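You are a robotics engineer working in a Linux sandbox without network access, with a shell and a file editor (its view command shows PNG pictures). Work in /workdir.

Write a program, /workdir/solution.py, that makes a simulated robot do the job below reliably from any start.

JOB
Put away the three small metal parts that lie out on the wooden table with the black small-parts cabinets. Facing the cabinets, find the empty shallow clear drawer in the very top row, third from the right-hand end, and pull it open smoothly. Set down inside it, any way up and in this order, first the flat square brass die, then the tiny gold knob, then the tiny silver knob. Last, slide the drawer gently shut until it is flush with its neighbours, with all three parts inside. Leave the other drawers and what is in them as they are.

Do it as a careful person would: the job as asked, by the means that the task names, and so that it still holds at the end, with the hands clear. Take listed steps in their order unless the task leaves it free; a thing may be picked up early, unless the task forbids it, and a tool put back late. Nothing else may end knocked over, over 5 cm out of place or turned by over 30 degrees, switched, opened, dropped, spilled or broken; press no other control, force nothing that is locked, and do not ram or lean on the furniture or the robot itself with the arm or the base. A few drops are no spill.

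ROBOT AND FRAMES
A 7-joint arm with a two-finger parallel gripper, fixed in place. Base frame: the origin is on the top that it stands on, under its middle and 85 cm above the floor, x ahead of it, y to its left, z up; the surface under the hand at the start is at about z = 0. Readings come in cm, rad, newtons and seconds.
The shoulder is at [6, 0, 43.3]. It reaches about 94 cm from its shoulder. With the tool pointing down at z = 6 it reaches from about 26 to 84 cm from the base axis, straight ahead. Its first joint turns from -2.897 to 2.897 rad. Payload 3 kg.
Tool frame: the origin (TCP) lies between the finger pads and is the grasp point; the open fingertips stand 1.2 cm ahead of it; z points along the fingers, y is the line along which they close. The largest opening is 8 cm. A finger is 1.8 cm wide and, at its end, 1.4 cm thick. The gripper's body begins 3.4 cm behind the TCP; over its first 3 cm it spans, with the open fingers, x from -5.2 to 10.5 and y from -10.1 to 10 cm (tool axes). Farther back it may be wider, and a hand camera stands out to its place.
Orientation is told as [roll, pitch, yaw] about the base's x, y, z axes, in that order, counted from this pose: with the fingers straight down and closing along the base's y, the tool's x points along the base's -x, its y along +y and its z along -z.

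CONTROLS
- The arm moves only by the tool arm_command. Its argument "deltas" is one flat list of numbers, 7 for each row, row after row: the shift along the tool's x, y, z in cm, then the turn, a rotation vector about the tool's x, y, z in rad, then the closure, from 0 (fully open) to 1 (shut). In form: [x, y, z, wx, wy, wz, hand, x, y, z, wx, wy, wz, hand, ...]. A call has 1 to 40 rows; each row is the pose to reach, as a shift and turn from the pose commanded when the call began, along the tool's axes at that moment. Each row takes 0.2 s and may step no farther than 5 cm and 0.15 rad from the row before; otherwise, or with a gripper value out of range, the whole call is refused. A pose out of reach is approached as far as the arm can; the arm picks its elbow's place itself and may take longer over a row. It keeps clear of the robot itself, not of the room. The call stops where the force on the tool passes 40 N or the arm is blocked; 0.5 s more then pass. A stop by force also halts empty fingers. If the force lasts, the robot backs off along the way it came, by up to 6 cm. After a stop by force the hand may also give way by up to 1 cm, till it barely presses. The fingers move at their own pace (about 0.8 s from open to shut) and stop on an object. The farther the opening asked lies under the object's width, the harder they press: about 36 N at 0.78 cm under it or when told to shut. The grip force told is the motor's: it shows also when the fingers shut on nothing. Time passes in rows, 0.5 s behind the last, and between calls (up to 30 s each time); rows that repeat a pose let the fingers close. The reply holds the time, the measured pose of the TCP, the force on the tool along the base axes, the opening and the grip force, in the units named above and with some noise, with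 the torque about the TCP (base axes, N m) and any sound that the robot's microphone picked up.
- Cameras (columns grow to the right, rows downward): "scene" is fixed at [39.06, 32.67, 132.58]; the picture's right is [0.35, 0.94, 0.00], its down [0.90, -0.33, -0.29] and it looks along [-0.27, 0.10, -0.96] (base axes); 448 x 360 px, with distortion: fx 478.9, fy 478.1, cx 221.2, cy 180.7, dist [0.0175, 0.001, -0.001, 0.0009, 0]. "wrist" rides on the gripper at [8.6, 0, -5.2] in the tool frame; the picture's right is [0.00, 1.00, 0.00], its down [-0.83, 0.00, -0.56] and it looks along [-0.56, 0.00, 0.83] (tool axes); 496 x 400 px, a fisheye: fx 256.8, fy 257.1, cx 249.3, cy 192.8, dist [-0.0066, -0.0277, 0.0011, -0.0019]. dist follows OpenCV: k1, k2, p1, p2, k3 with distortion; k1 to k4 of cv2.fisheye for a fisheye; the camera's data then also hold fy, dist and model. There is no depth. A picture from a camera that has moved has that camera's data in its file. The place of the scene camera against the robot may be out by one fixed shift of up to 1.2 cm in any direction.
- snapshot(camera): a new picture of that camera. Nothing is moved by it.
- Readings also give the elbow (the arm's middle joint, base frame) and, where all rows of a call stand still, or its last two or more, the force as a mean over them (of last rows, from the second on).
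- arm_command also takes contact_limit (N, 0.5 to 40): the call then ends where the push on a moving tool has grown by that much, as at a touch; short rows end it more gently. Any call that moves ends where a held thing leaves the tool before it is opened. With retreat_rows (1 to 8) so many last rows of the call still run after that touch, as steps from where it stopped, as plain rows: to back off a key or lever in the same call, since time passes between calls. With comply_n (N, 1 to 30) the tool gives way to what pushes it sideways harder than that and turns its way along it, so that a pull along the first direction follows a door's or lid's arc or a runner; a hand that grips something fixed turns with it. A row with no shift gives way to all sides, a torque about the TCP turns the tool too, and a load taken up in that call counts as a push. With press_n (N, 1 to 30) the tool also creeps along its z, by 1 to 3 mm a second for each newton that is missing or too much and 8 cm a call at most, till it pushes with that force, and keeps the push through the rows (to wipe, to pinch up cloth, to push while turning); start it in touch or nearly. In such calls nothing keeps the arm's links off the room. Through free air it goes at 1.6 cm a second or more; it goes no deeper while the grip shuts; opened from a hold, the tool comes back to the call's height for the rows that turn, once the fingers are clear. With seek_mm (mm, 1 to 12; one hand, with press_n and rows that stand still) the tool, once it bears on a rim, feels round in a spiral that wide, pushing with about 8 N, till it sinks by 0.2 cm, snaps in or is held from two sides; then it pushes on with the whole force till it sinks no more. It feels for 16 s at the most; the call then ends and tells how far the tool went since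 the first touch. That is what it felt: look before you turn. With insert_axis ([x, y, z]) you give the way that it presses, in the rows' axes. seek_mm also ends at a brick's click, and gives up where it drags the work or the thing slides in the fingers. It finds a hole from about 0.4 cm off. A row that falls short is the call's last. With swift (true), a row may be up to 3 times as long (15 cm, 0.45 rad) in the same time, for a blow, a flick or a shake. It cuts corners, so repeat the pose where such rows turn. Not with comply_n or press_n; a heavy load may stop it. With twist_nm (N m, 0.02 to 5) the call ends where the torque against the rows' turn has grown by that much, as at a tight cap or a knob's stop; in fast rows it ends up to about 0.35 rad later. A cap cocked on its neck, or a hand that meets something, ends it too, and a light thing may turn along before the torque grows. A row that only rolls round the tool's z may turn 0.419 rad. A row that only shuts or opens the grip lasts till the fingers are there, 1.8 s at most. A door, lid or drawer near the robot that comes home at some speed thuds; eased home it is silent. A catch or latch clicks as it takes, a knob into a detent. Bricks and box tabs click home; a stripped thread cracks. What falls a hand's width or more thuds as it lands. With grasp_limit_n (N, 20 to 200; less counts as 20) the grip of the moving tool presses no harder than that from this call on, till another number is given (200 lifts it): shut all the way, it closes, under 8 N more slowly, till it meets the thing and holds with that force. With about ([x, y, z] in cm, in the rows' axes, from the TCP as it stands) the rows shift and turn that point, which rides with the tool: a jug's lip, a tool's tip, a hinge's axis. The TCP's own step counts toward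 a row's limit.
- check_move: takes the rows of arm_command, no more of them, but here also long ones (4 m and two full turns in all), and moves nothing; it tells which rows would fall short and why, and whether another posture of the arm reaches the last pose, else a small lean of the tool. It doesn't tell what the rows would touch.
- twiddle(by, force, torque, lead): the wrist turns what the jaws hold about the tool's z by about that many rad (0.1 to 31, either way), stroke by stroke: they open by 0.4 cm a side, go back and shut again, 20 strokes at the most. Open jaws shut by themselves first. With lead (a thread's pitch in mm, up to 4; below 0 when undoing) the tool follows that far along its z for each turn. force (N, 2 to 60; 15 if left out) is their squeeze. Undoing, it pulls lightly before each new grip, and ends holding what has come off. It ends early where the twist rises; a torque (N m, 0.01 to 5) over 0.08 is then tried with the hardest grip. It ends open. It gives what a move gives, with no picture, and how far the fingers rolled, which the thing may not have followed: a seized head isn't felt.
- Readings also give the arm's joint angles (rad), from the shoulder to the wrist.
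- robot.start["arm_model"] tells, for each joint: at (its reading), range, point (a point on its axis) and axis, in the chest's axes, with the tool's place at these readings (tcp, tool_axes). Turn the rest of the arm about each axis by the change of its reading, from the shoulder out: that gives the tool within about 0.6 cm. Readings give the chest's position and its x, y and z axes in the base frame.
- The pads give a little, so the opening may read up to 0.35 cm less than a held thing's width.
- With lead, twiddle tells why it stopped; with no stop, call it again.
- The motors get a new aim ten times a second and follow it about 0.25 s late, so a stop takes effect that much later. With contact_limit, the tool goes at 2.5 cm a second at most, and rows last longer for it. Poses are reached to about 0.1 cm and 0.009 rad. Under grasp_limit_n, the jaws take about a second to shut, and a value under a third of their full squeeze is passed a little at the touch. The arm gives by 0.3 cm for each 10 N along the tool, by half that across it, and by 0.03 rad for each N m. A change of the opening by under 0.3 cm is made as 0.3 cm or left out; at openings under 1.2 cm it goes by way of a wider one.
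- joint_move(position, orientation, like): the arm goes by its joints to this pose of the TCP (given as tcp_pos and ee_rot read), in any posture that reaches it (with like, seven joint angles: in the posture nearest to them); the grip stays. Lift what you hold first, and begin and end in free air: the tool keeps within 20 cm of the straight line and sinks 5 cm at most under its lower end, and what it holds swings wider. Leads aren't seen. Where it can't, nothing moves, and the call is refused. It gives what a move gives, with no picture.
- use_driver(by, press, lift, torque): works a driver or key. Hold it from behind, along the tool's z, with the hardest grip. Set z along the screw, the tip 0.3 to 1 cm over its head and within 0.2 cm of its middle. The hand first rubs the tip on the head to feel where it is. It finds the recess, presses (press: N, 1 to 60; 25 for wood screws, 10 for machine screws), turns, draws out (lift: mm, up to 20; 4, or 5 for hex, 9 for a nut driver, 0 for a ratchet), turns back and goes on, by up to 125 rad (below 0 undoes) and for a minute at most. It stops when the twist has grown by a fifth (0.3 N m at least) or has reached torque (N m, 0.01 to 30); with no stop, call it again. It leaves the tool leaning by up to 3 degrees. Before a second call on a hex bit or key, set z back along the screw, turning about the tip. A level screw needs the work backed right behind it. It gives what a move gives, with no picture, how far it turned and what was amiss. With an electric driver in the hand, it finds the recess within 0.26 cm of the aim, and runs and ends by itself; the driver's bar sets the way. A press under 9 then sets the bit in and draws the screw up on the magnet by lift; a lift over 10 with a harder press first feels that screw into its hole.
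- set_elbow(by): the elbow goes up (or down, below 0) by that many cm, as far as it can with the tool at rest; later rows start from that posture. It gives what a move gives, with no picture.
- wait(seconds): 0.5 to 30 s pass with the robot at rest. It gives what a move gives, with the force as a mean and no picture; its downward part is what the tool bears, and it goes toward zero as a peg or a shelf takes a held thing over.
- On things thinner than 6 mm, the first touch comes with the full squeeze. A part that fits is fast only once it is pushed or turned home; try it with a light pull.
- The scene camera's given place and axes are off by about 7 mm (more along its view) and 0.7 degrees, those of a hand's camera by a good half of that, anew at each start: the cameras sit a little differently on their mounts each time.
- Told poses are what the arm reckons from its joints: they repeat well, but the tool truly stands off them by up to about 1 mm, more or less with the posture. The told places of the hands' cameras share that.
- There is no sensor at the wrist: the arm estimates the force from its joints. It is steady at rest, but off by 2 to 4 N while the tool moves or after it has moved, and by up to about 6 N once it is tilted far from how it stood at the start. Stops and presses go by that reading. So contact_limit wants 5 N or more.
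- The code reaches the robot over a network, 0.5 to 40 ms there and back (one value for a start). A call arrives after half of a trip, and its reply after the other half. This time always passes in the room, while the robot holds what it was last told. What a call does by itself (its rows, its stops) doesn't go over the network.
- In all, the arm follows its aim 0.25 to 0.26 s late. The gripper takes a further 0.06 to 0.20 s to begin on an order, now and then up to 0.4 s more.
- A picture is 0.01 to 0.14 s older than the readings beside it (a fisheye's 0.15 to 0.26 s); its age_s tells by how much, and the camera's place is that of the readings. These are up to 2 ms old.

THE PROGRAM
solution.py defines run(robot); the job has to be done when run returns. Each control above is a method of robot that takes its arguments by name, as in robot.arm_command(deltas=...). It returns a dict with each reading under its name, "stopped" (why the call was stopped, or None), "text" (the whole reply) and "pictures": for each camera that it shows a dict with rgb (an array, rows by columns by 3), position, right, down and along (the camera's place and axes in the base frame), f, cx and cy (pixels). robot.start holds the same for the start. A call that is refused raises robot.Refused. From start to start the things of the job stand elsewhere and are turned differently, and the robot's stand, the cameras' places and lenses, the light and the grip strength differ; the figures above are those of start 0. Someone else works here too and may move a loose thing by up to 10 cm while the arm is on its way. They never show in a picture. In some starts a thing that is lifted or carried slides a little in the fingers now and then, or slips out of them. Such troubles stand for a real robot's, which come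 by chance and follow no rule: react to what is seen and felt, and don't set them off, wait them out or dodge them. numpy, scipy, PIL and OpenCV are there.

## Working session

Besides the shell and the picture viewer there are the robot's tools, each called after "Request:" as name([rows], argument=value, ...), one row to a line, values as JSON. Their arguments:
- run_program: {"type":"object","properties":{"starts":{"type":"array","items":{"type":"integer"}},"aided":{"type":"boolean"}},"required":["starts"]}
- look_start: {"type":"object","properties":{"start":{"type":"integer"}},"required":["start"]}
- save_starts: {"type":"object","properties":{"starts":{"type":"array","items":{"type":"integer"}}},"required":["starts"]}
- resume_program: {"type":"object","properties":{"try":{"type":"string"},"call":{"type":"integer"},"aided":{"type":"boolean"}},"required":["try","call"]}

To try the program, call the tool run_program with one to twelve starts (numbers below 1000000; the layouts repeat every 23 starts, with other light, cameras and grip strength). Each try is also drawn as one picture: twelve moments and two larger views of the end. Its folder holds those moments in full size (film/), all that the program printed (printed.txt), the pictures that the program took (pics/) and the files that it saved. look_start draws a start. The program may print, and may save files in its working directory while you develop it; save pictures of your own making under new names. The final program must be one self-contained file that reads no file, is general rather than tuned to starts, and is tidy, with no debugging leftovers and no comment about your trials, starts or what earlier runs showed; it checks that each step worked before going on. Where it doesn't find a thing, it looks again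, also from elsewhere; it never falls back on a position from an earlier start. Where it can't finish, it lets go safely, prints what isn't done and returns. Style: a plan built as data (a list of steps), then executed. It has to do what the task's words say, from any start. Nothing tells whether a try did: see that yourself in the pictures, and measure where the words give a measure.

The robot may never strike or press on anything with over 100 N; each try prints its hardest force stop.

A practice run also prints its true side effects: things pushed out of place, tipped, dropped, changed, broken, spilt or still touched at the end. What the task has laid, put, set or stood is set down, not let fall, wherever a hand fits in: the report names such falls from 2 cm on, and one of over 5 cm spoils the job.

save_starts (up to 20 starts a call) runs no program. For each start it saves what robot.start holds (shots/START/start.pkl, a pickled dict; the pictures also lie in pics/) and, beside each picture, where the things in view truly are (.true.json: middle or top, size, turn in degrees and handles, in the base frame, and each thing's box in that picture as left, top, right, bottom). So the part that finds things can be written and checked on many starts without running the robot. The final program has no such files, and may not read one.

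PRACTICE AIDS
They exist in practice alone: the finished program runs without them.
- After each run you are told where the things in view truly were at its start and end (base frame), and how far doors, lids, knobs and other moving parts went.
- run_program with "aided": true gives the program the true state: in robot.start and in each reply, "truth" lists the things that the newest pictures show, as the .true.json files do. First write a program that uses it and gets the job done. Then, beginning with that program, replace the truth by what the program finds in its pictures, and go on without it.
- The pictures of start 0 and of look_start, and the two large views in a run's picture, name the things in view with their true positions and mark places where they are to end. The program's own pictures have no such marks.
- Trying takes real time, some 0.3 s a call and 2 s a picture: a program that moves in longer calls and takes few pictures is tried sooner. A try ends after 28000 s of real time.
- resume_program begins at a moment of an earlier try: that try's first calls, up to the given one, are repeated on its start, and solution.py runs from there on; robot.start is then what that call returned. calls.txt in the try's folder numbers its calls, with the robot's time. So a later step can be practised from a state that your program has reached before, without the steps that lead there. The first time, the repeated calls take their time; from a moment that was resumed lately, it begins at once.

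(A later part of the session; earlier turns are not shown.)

View /tmp/scene0.png

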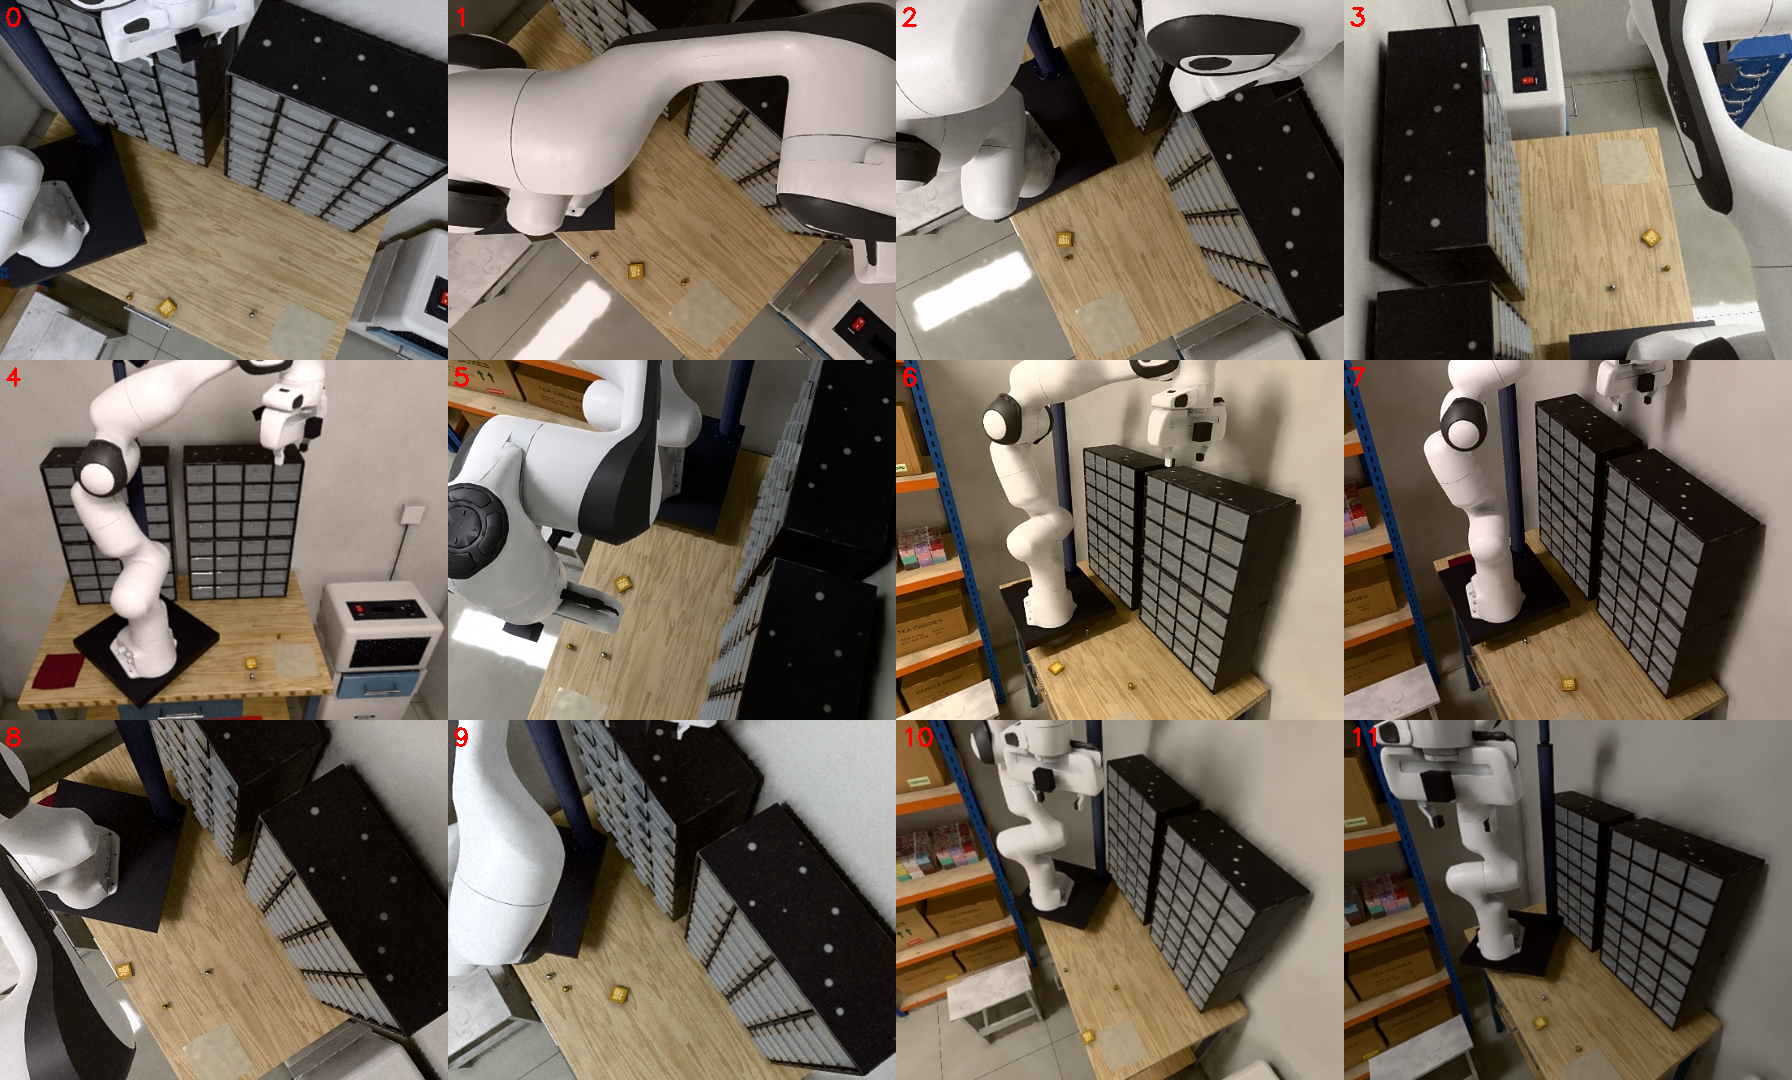

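View /tmp/scene1.png

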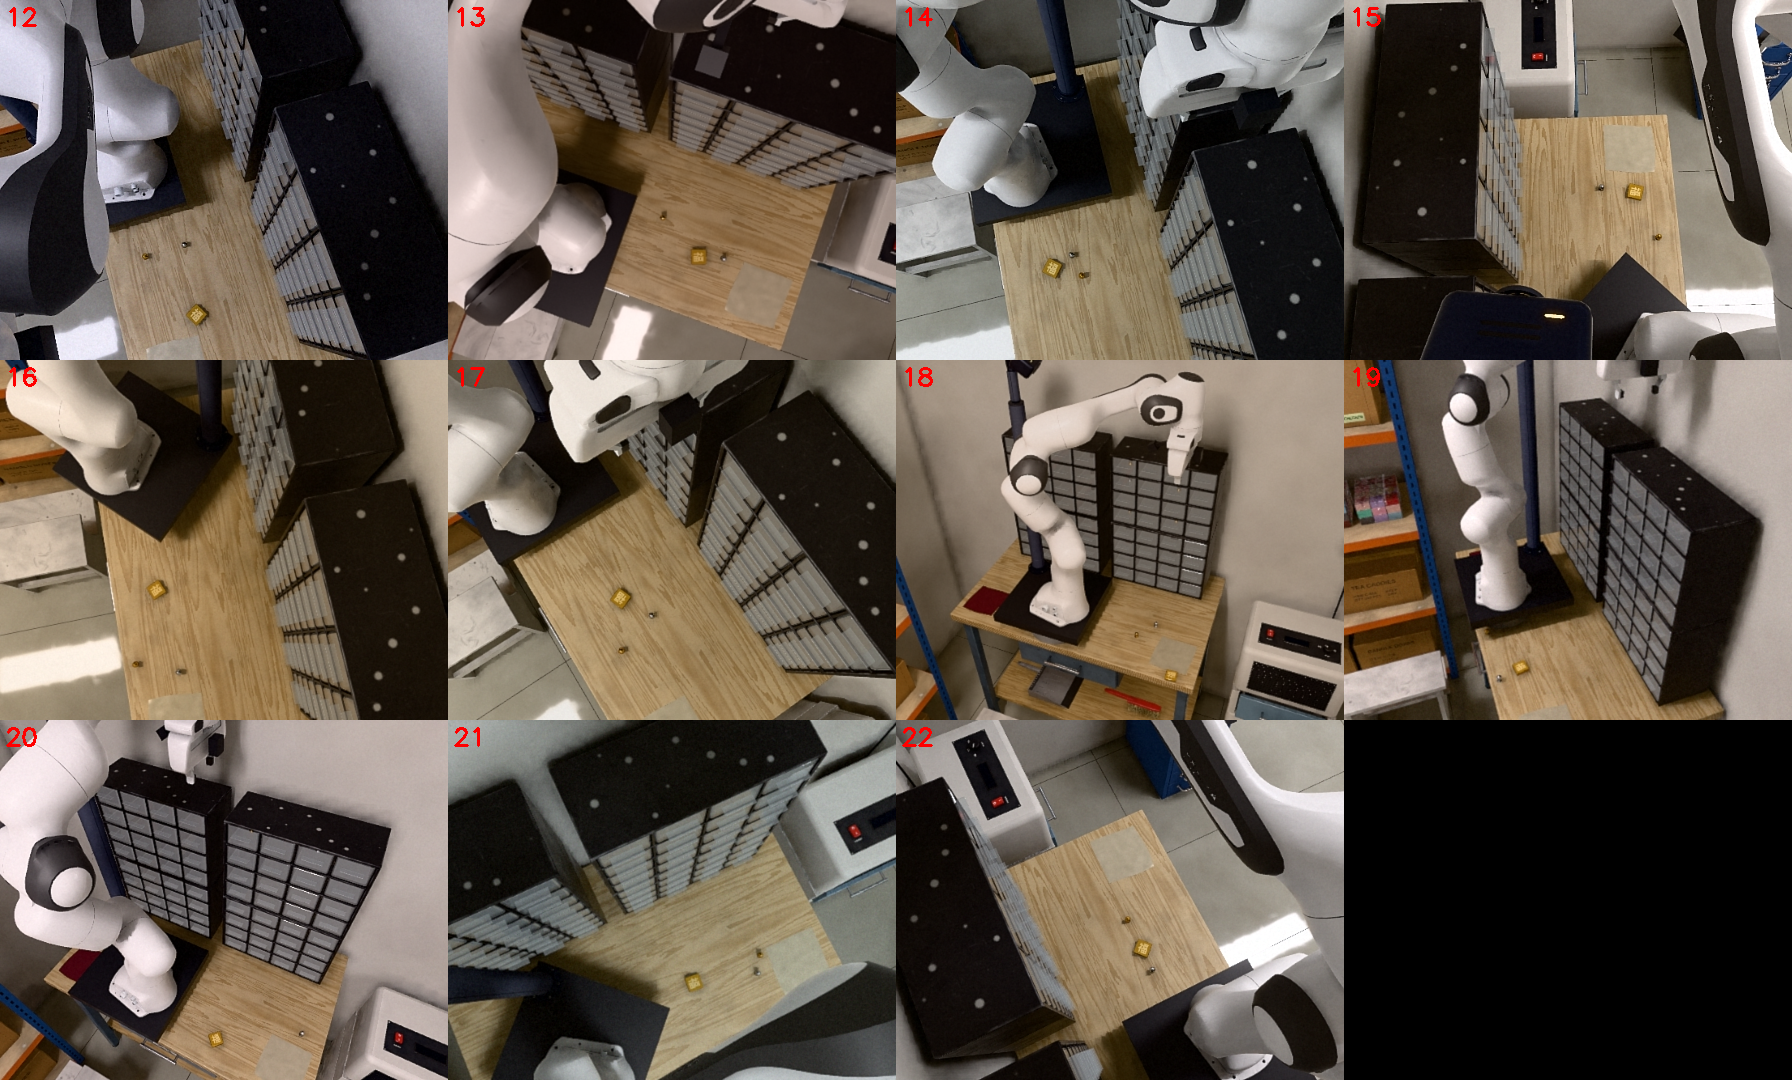

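View /tmp/wrist0.png

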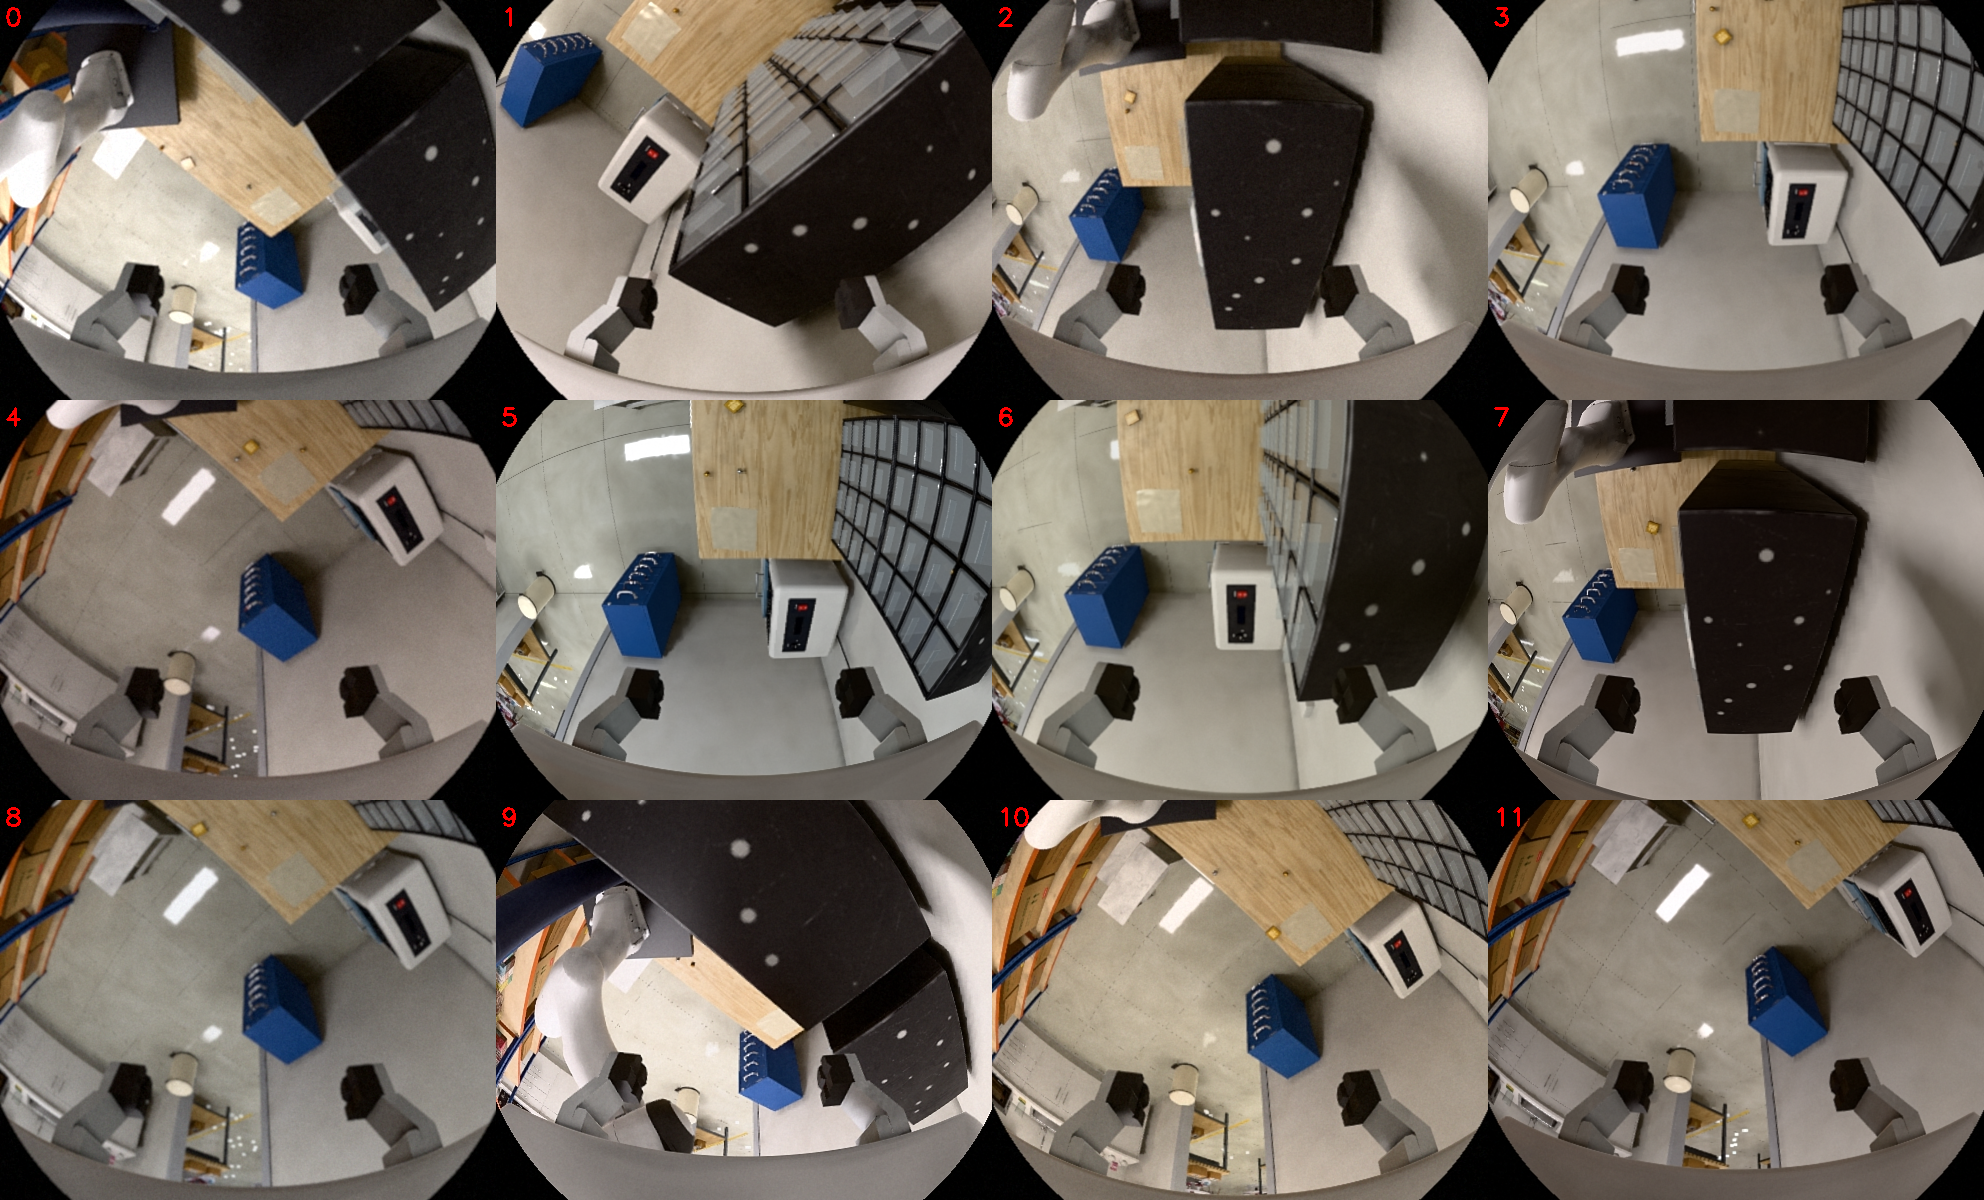

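```bash
cd /workdir; python3 -c "
import cv2,numpy as np
L=[cv2.resize(cv2.imread(f'shots/{s}/pics/000_scene.png'),None,fx=2.2,fy=2.2,interpolation=cv2.INTER_CUBIC) for s in (6,7,19,18)]
cv2.imwrite('/tmp/a.png',np.vstack([np.hstack(L[:2]),np.hstack(L[2:])]))
"; python3 - <<'E'
import json
for s in range(23):
    seen={}
    for c in ('scene','wrist'):
        for x in json.load(open(f'/workdir/shots/{s}/pics/000_{c}.true.json'))['things']:
            if 'centre' not in x or ('drawer' not in x['name'] and 'knob' not in x['name'] and 'die' not in x['name']): seen[x['name']]=x
    print(s,list(seen.values())[:3] if s<6 else list(seen))
E
```

```text
0 []
1 []
2 []
3 [{'name': 'third top second small parts cabinet drawer inside', 'top': [40.2, 39.7, 53.2], 'size': [8.3, 14.5], 'yaw': 0.0}]
4 [{'name': 'third top second small parts cabinet drawer inside', 'top': [-6.7, 49.4, 53.2], 'size': [8.3, 14.5], 'yaw': 45.0}]
5 [{'name': 'third top second small parts cabinet drawer inside', 'top': [50.2, 39.6, 53.2], 'size': [8.3, 14.5], 'yaw': 0.0}]
6 []
7 []
8 []
9 []
10 ['third top second small parts cabinet drawer inside']
11 []
12 ['third top second small parts cabinet drawer inside']
13 []
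14 []
15 []
16 []
17 []
18 ['third top second small parts cabinet drawer inside']
19 []
20 []
21 []
22 ['third top second small parts cabinet drawer inside']
```

View /tmp/a.png

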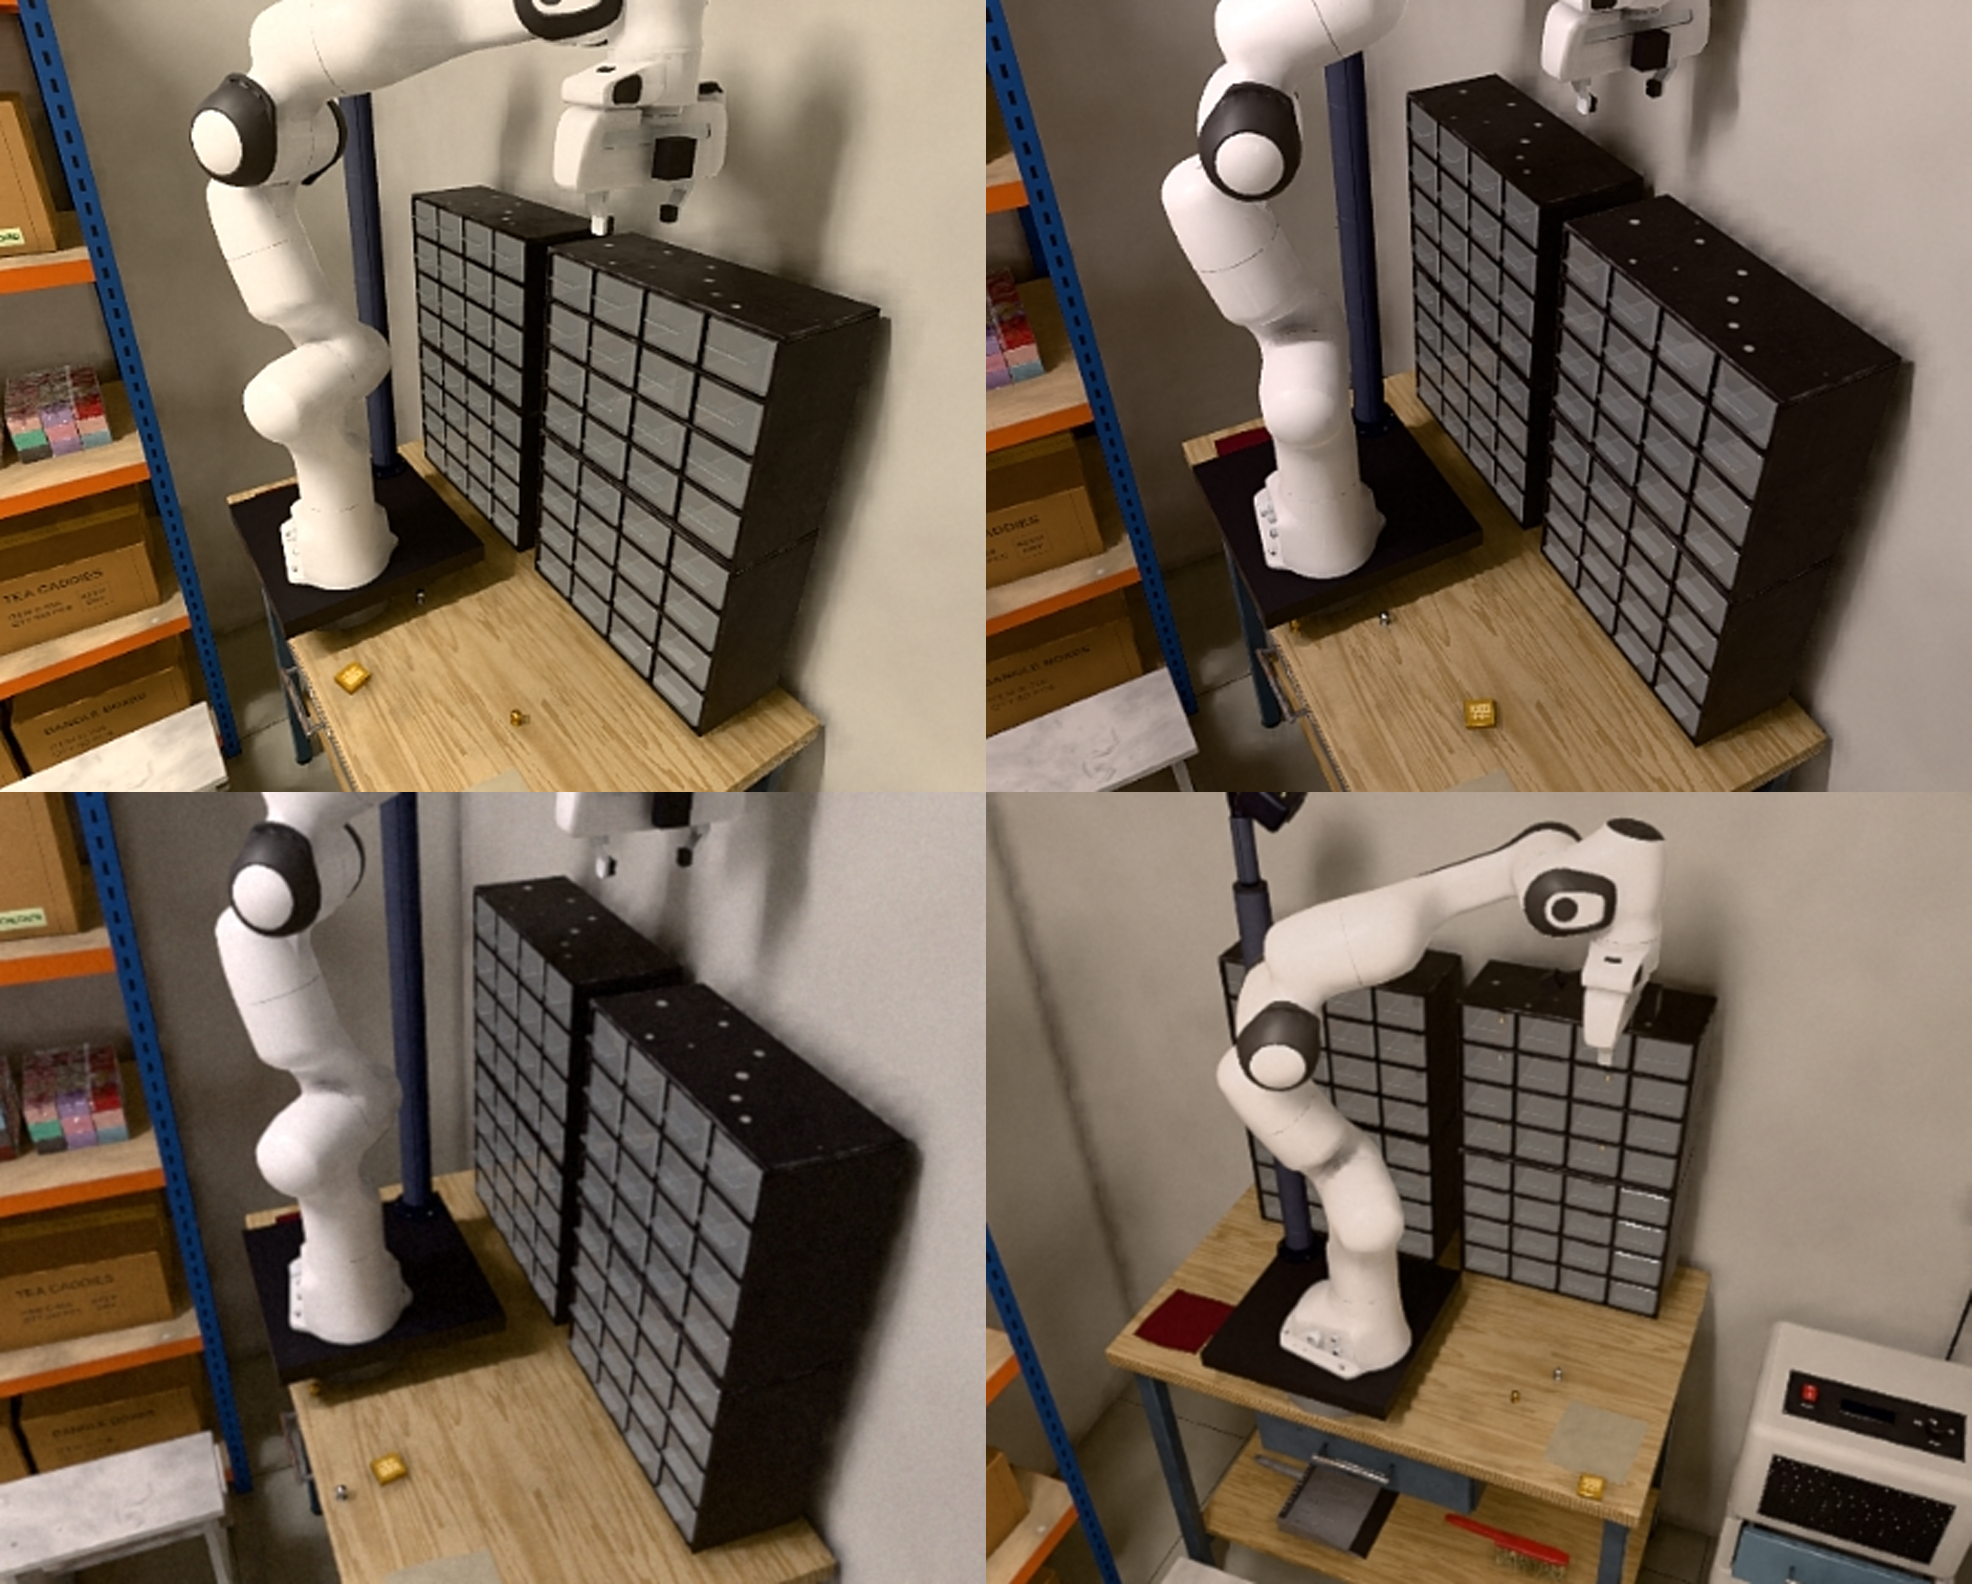

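```bash
cd /workdir; mkdir -p dev; cat > dev/base.py <<'E'
import numpy as np, cv2, pickle, time
from scipy.spatial.transform import Rotation as Rot
R0=np.diag([-1.,1.,-1.])
def unit(v):
    v=np.asarray(v,float); return v/np.linalg.norm(v)
def rot_of(r): return Rot.from_euler('xyz',r['ee_rot']).as_matrix()@R0
def rpy_of(R): return Rot.from_matrix(R@R0.T).as_euler('xyz')
def frame(z,x):
    z=unit(z); x=np.asarray(x,float); x=unit(x-z*(x@z)); return np.column_stack([x,np.cross(z,x),z])
class Arm:
    def __init__(s,robot):
        s.robot=robot; s.r=robot.start; s.p=np.array(s.r['tcp_pos']); s.R=rot_of(s.r); s.g=1-s.r['width']/8
        s.g=min(max(s.g,0),1)
    def go(s,p=None,R=None,g=None,step=3.0,turn=0.12,hold=0,**kw):
        p=s.p if p is None else np.array(p,float); R=s.R if R is None else R; g=s.g if g is None else g
        d=s.R.T@(p-s.p); w=Rot.from_matrix(s.R.T@R).as_rotvec()
        n=int(max(1,np.ceil(np.linalg.norm(d)/step),np.ceil(np.linalg.norm(w)/turn)))
        rows=[]
        for i in list(range(1,n+1))+[n]*hold: rows+=list(d*i/n)+list(w*i/n)+[g]
        s.r=s.robot.arm_command(deltas=[float(x) for x in rows],**kw); s.g=g
        s.p,s.R=p,R
        err=np.linalg.norm(np.array(s.r['tcp_pos'])-p)
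        if s.r['stopped'] or err>0.5:
            print('STOP',s.r['stopped'],err); s.p=np.array(s.r['tcp_pos']); s.R=rot_of(s.r)
        print('go',np.round(p,2),s.r['tcp_pos'],s.r['ee_rot'],'F',s.r['ft_force'],'w',s.r['width'],s.r['finger_force'],s.r['joint angles'],s.r['clock'],list(s.r['pictures']))
        return s.r
    def jm(s,p,R,like=None):
        kw={} if like is None else {'like':[float(x) for x in like]}
        s.r=s.robot.joint_move(position=[float(x) for x in p],orientation=[float(x) for x in rpy_of(R)],**kw)
        s.p=np.array(s.r['tcp_pos']); s.R=rot_of(s.r)
        print('jm',np.round(p,2),s.r['stopped'],s.r['tcp_pos'],s.r['ee_rot'],s.r['joint angles'],s.r['clock'])
        return s.r
E
cat > dev/e1.py <<'E'
def run(robot):
    a=Arm(robot)
    H=np.array([40.2,31.2,56.5]); n=np.array([0,-1.,0]); up=np.array([0,0,1.])
    print(robot.start.keys())
    r=a.go([42,5,66],frame(-up*0.7-n*0.7,up))
    print(r['text'])
    robot.snapshot(camera='wrist')
    a.go(H+n*14+up*0,frame(-n,up))
    r=robot.snapshot(camera='wrist'); print(r['text'], r.keys())
    a.go(H+n*5+up*0,frame(-n,up))
    robot.snapshot(camera='wrist')
    a.go(H+n*4-up*6,frame(-n,up))
    robot.snapshot(camera='wrist')
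    robot.snapshot(camera='scene')
    a.go(H+n*16-up*6,frame(-n,up))
    a.go([40,5,30],frame(-up,[0,-1,0]))
    robot.snapshot(camera='wrist')
    a.go([36,0,12],frame(-up,[1,0,0]))
    robot.snapshot(camera='wrist')
    a.go([29.4,-6.2,5],frame(-up,[1,0,0]))
    robot.snapshot(camera='wrist')
    robot.snapshot(camera='scene')
E
cat dev/base.py dev/e1.py > solution.py
```

```text
(no output)
```

Request:
run_program(starts=[3], aided=true)

```text
start 3: the program ran to its end; ended at 20 s after 17 calls; force stops 0; side effects: none; picture: runs/004_start3/film.png
truly, at the start (base frame, cm): third top second small parts cabinet drawer middle [40.2, 39.5, 54.9], slid to 0.0 (shut 0.0, open 12.5); brass die middle [38.2, -3.5, 0.6], turned 38.0 degrees; third top second small parts cabinet drawer inside top [40.2, 39.7, 53.2], turned 0.0 degrees; lid knob middle [29.4, -6.2, 1.1], turned 80.0 degrees; lid knob middle [25.9, 8.9, 1.1], turned -74.0 degrees; third top third small parts cabinet drawer middle [49.9, 39.5, 54.9], slid to 0.0 (shut 0.0, open 12.5); lid knob middle [49.9, 39.6, 54.3], turned 180.0 degrees; third top right small parts cabinet drawer middle [59.6, 39.5, 54.9], slid to 0.0 (shut 0.0, open 12.5)
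truly, at the end (base frame, cm): third top second small parts cabinet drawer middle [40.2, 39.5, 54.9], slid to 0.0 (shut 0.0, open 12.5); brass die middle [38.2, -3.5, 0.6], turned 38.0 degrees; lid knob middle [29.4, -6.2, 1.1], turned 80.0 degrees; lid knob middle [25.9, 8.9, 1.1], turned -74.0 degrees; satin lining middle [61.7, 0.7, 0.1], its own corners [[69.1, 7.5, 0.1], [55.3, 7.9, 0.1], [54.5, -5.9, 0.1], [68.3, -6.2, 0.2]], 100% lying open
truly, parts that move: third top second small parts cabinet drawer slides from 0 (shut) to 125 (open) mm: 0 at the start, 0 to 0 on the way, 0 at the end; third top third small parts cabinet drawer slides from 0 (shut) to 125 (open) mm: 0 at the start, 0 to 0 on the way, 0 at the end; third top right small parts cabinet drawer slides from 0 (shut) to 125 (open) mm: 0 at the start, 0 to 0 on the way, 0 at the end; third top left small parts cabinet drawer slides from 0 (shut) to 125 (open) mm: 0 at the start, 0 to 0 on the way, 0 at the end; third second second small parts cabinet drawer slides from 0 (shut) to 125 (open) mm: 0 at the start, 0 to 0 on the way, 0 at the end; third second third small parts cabinet drawer slides from 0 (shut) to 125 (open) mm: 0 at the start, 0 to 0 on the way, 0 at the end; third second left small parts cabinet drawer slides from 0 (shut) to 125 (open) mm: 0 at the start, 0 to 0 on the way, 0 at the end; third second right small parts cabinet drawer slides from 0 (shut) to 125 (open) mm: 0 at the start, 0 to 0 on the way, 0 at the end
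dict_keys(['stopped', 'text', 'clock', 'tcp_pos', 'ee_rot', 'ft_force', 'ft_torque', 'width', 'finger_force', 'joint angles', 'elbow', 'chest position', 'chest axes', 'truth', 'pictures', 'arm_model'])
go [42.  5. 66.] [41.96, 5.0, 65.91] [0.002, 0.787, -1.573] F [2.0, -1.7, 0.2] w 7.99 0.1 [-0.237, -0.567, -0.038, 2.159, 0.745, 1.742, 1.365] 3.6 []
clock: 3.6
tcp_pos: [41.96, 5.0, 65.91]
ee_rot: [0.002, 0.787, -1.573]
ft_force: [2.0, -1.7, 0.2]
ft_torque: [0.01, 0.12, -0.03]
width: 7.99
finger_force: 0.1
joint angles: [-0.237, -0.567, -0.038, 2.159, 0.745, 1.742, 1.365]
elbow: [-3.8, 2.1, 74.38]
joints allow a turn about the tool's z of: [0.698, -6.283]
chest position: [0.0, 0.0, 43.3]
chest axes: [[1.0, 0.0, 0.0], [0.0, 1.0, 0.0], [0.0, 0.0, 1.0]]
go [40.2 17.2 56.5] [40.19, 17.16, 56.5] [-2.672, 1.567, 2.033] F [0.8, -1.4, -0.2] w 7.99 0.0 [-0.044, -0.572, -0.072, 2.698, 1.489, 1.635, 1.016] 5.6 []
taken dict_keys(['stopped', 'text', 'taken', 'truth', 'pictures'])
go [40.2 26.2 56.5] [40.19, 26.24, 56.48] [-2.133, 1.571, 2.583] F [2.1, -0.7, 0.7] w 7.99 0.0 [0.08, -0.555, 0.101, 2.683, 1.703, 1.461, 1.011] 6.7 []
go [40.2 27.2 50.5] [40.17, 27.17, 50.44] [-2.717, 1.569, 1.995] F [0.6, -0.7, -0.5] w 7.99 0.1 [0.098, -0.44, 0.119, 2.73, 1.745, 1.454, 0.845] 7.8 []
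go [40.2 15.2 50.5] [40.23, 15.21, 50.49] [-2.044, 1.571, 2.669] F [2.8, 0.3, -1.6] w 7.99 0.1 [-0.096, -0.447, -0.093, 2.735, 1.422, 1.681, 0.848] 9.2 []
go [40.  5. 30.] [40.0, 4.97, 30.0] [0.0, 0.002, 1.572] F [0.4, 0.6, -0.7] w 7.99 0.1 [0.14, -0.403, 0.007, 2.873, 0.003, 0.674, -1.428] 15.1 []
go [36.  0. 12.] [36.07, -0.02, 12.05] [0.002, 0.005, 3.14] F [1.0, -0.3, -0.1] w 7.99 0.1 [-0.005, 0.265, 0.051, 2.96, 0.169, -0.091, -3.264] 18.5 []
go [29.4 -6.2  5. ] [29.41, -6.22, 4.98] [0.0, 0.003, -3.14] F [-0.9, -0.2, -0.2] w 7.99 0.1 [-0.222, 0.646, -0.049, 2.971, -0.063, -0.478, -3.346] 19.8 []
```

```bash
cd /workdir; ls runs/004_start3 runs/004_start3/pics runs/004_start3/film; cat runs/004_start3/calls.txt | cut -c1-150| head -5; python3 -c "
import cv2,numpy as np,glob
f=sorted(glob.glob('runs/004_start3/pics/*wrist.png'));print(f)
L=[cv2.resize(cv2.imread(x),None,fx=2,fy=2,interpolation=cv2.INTER_CUBIC) for x in f]
if len(L)==8: L=L[1:]
cv2.imwrite('/tmp/a.png',np.vstack([np.hstack(L[:2]),np.hstack(L[2:4])]))
cv2.imwrite('/tmp/b.png',np.hstack(L[5:7]))
"
```

```text
runs/004_start3:
calls.txt
film
film.png
pics
printed.txt
solution.py

runs/004_start3/film:
00_0s.png
01_0s.png
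02_6s.png
03_6s.png
04_8s.png
05_8s.png
06_15s.png
07_15s.png
08_20s.png
09_20s.png
10_20s.png
11_20s.png

runs/004_start3/pics:
000_scene.json
000_scene.png
000_wrist.json
000_wrist.png
002_wrist.json
002_wrist.png
005_wrist.json
005_wrist.png
007_wrist.json
007_wrist.png
009_wrist.json
009_wrist.png
010_scene.json
010_scene.png
014_wrist.json
014_wrist.png
016_wrist.json
016_wrist.png
018_wrist.json
018_wrist.png
019_scene.json
019_scene.png
1 3.6 s arm_command
2 3.6 s snapshot
3 5.6 s arm_command
4 5.6 s snapshot
5 6.7 s arm_command
['runs/004_start3/pics/000_wrist.png', 'runs/004_start3/pics/002_wrist.png', 'runs/004_start3/pics/005_wrist.png', 'runs/004_start3/pics/007_wrist.png', 'runs/004_start3/pics/009_wrist.png', 'runs/004_start3/pics/014_wrist.png', 'runs/004_start3/pics/016_wrist.png', 'runs/004_start3/pics/018_wrist.png']
```

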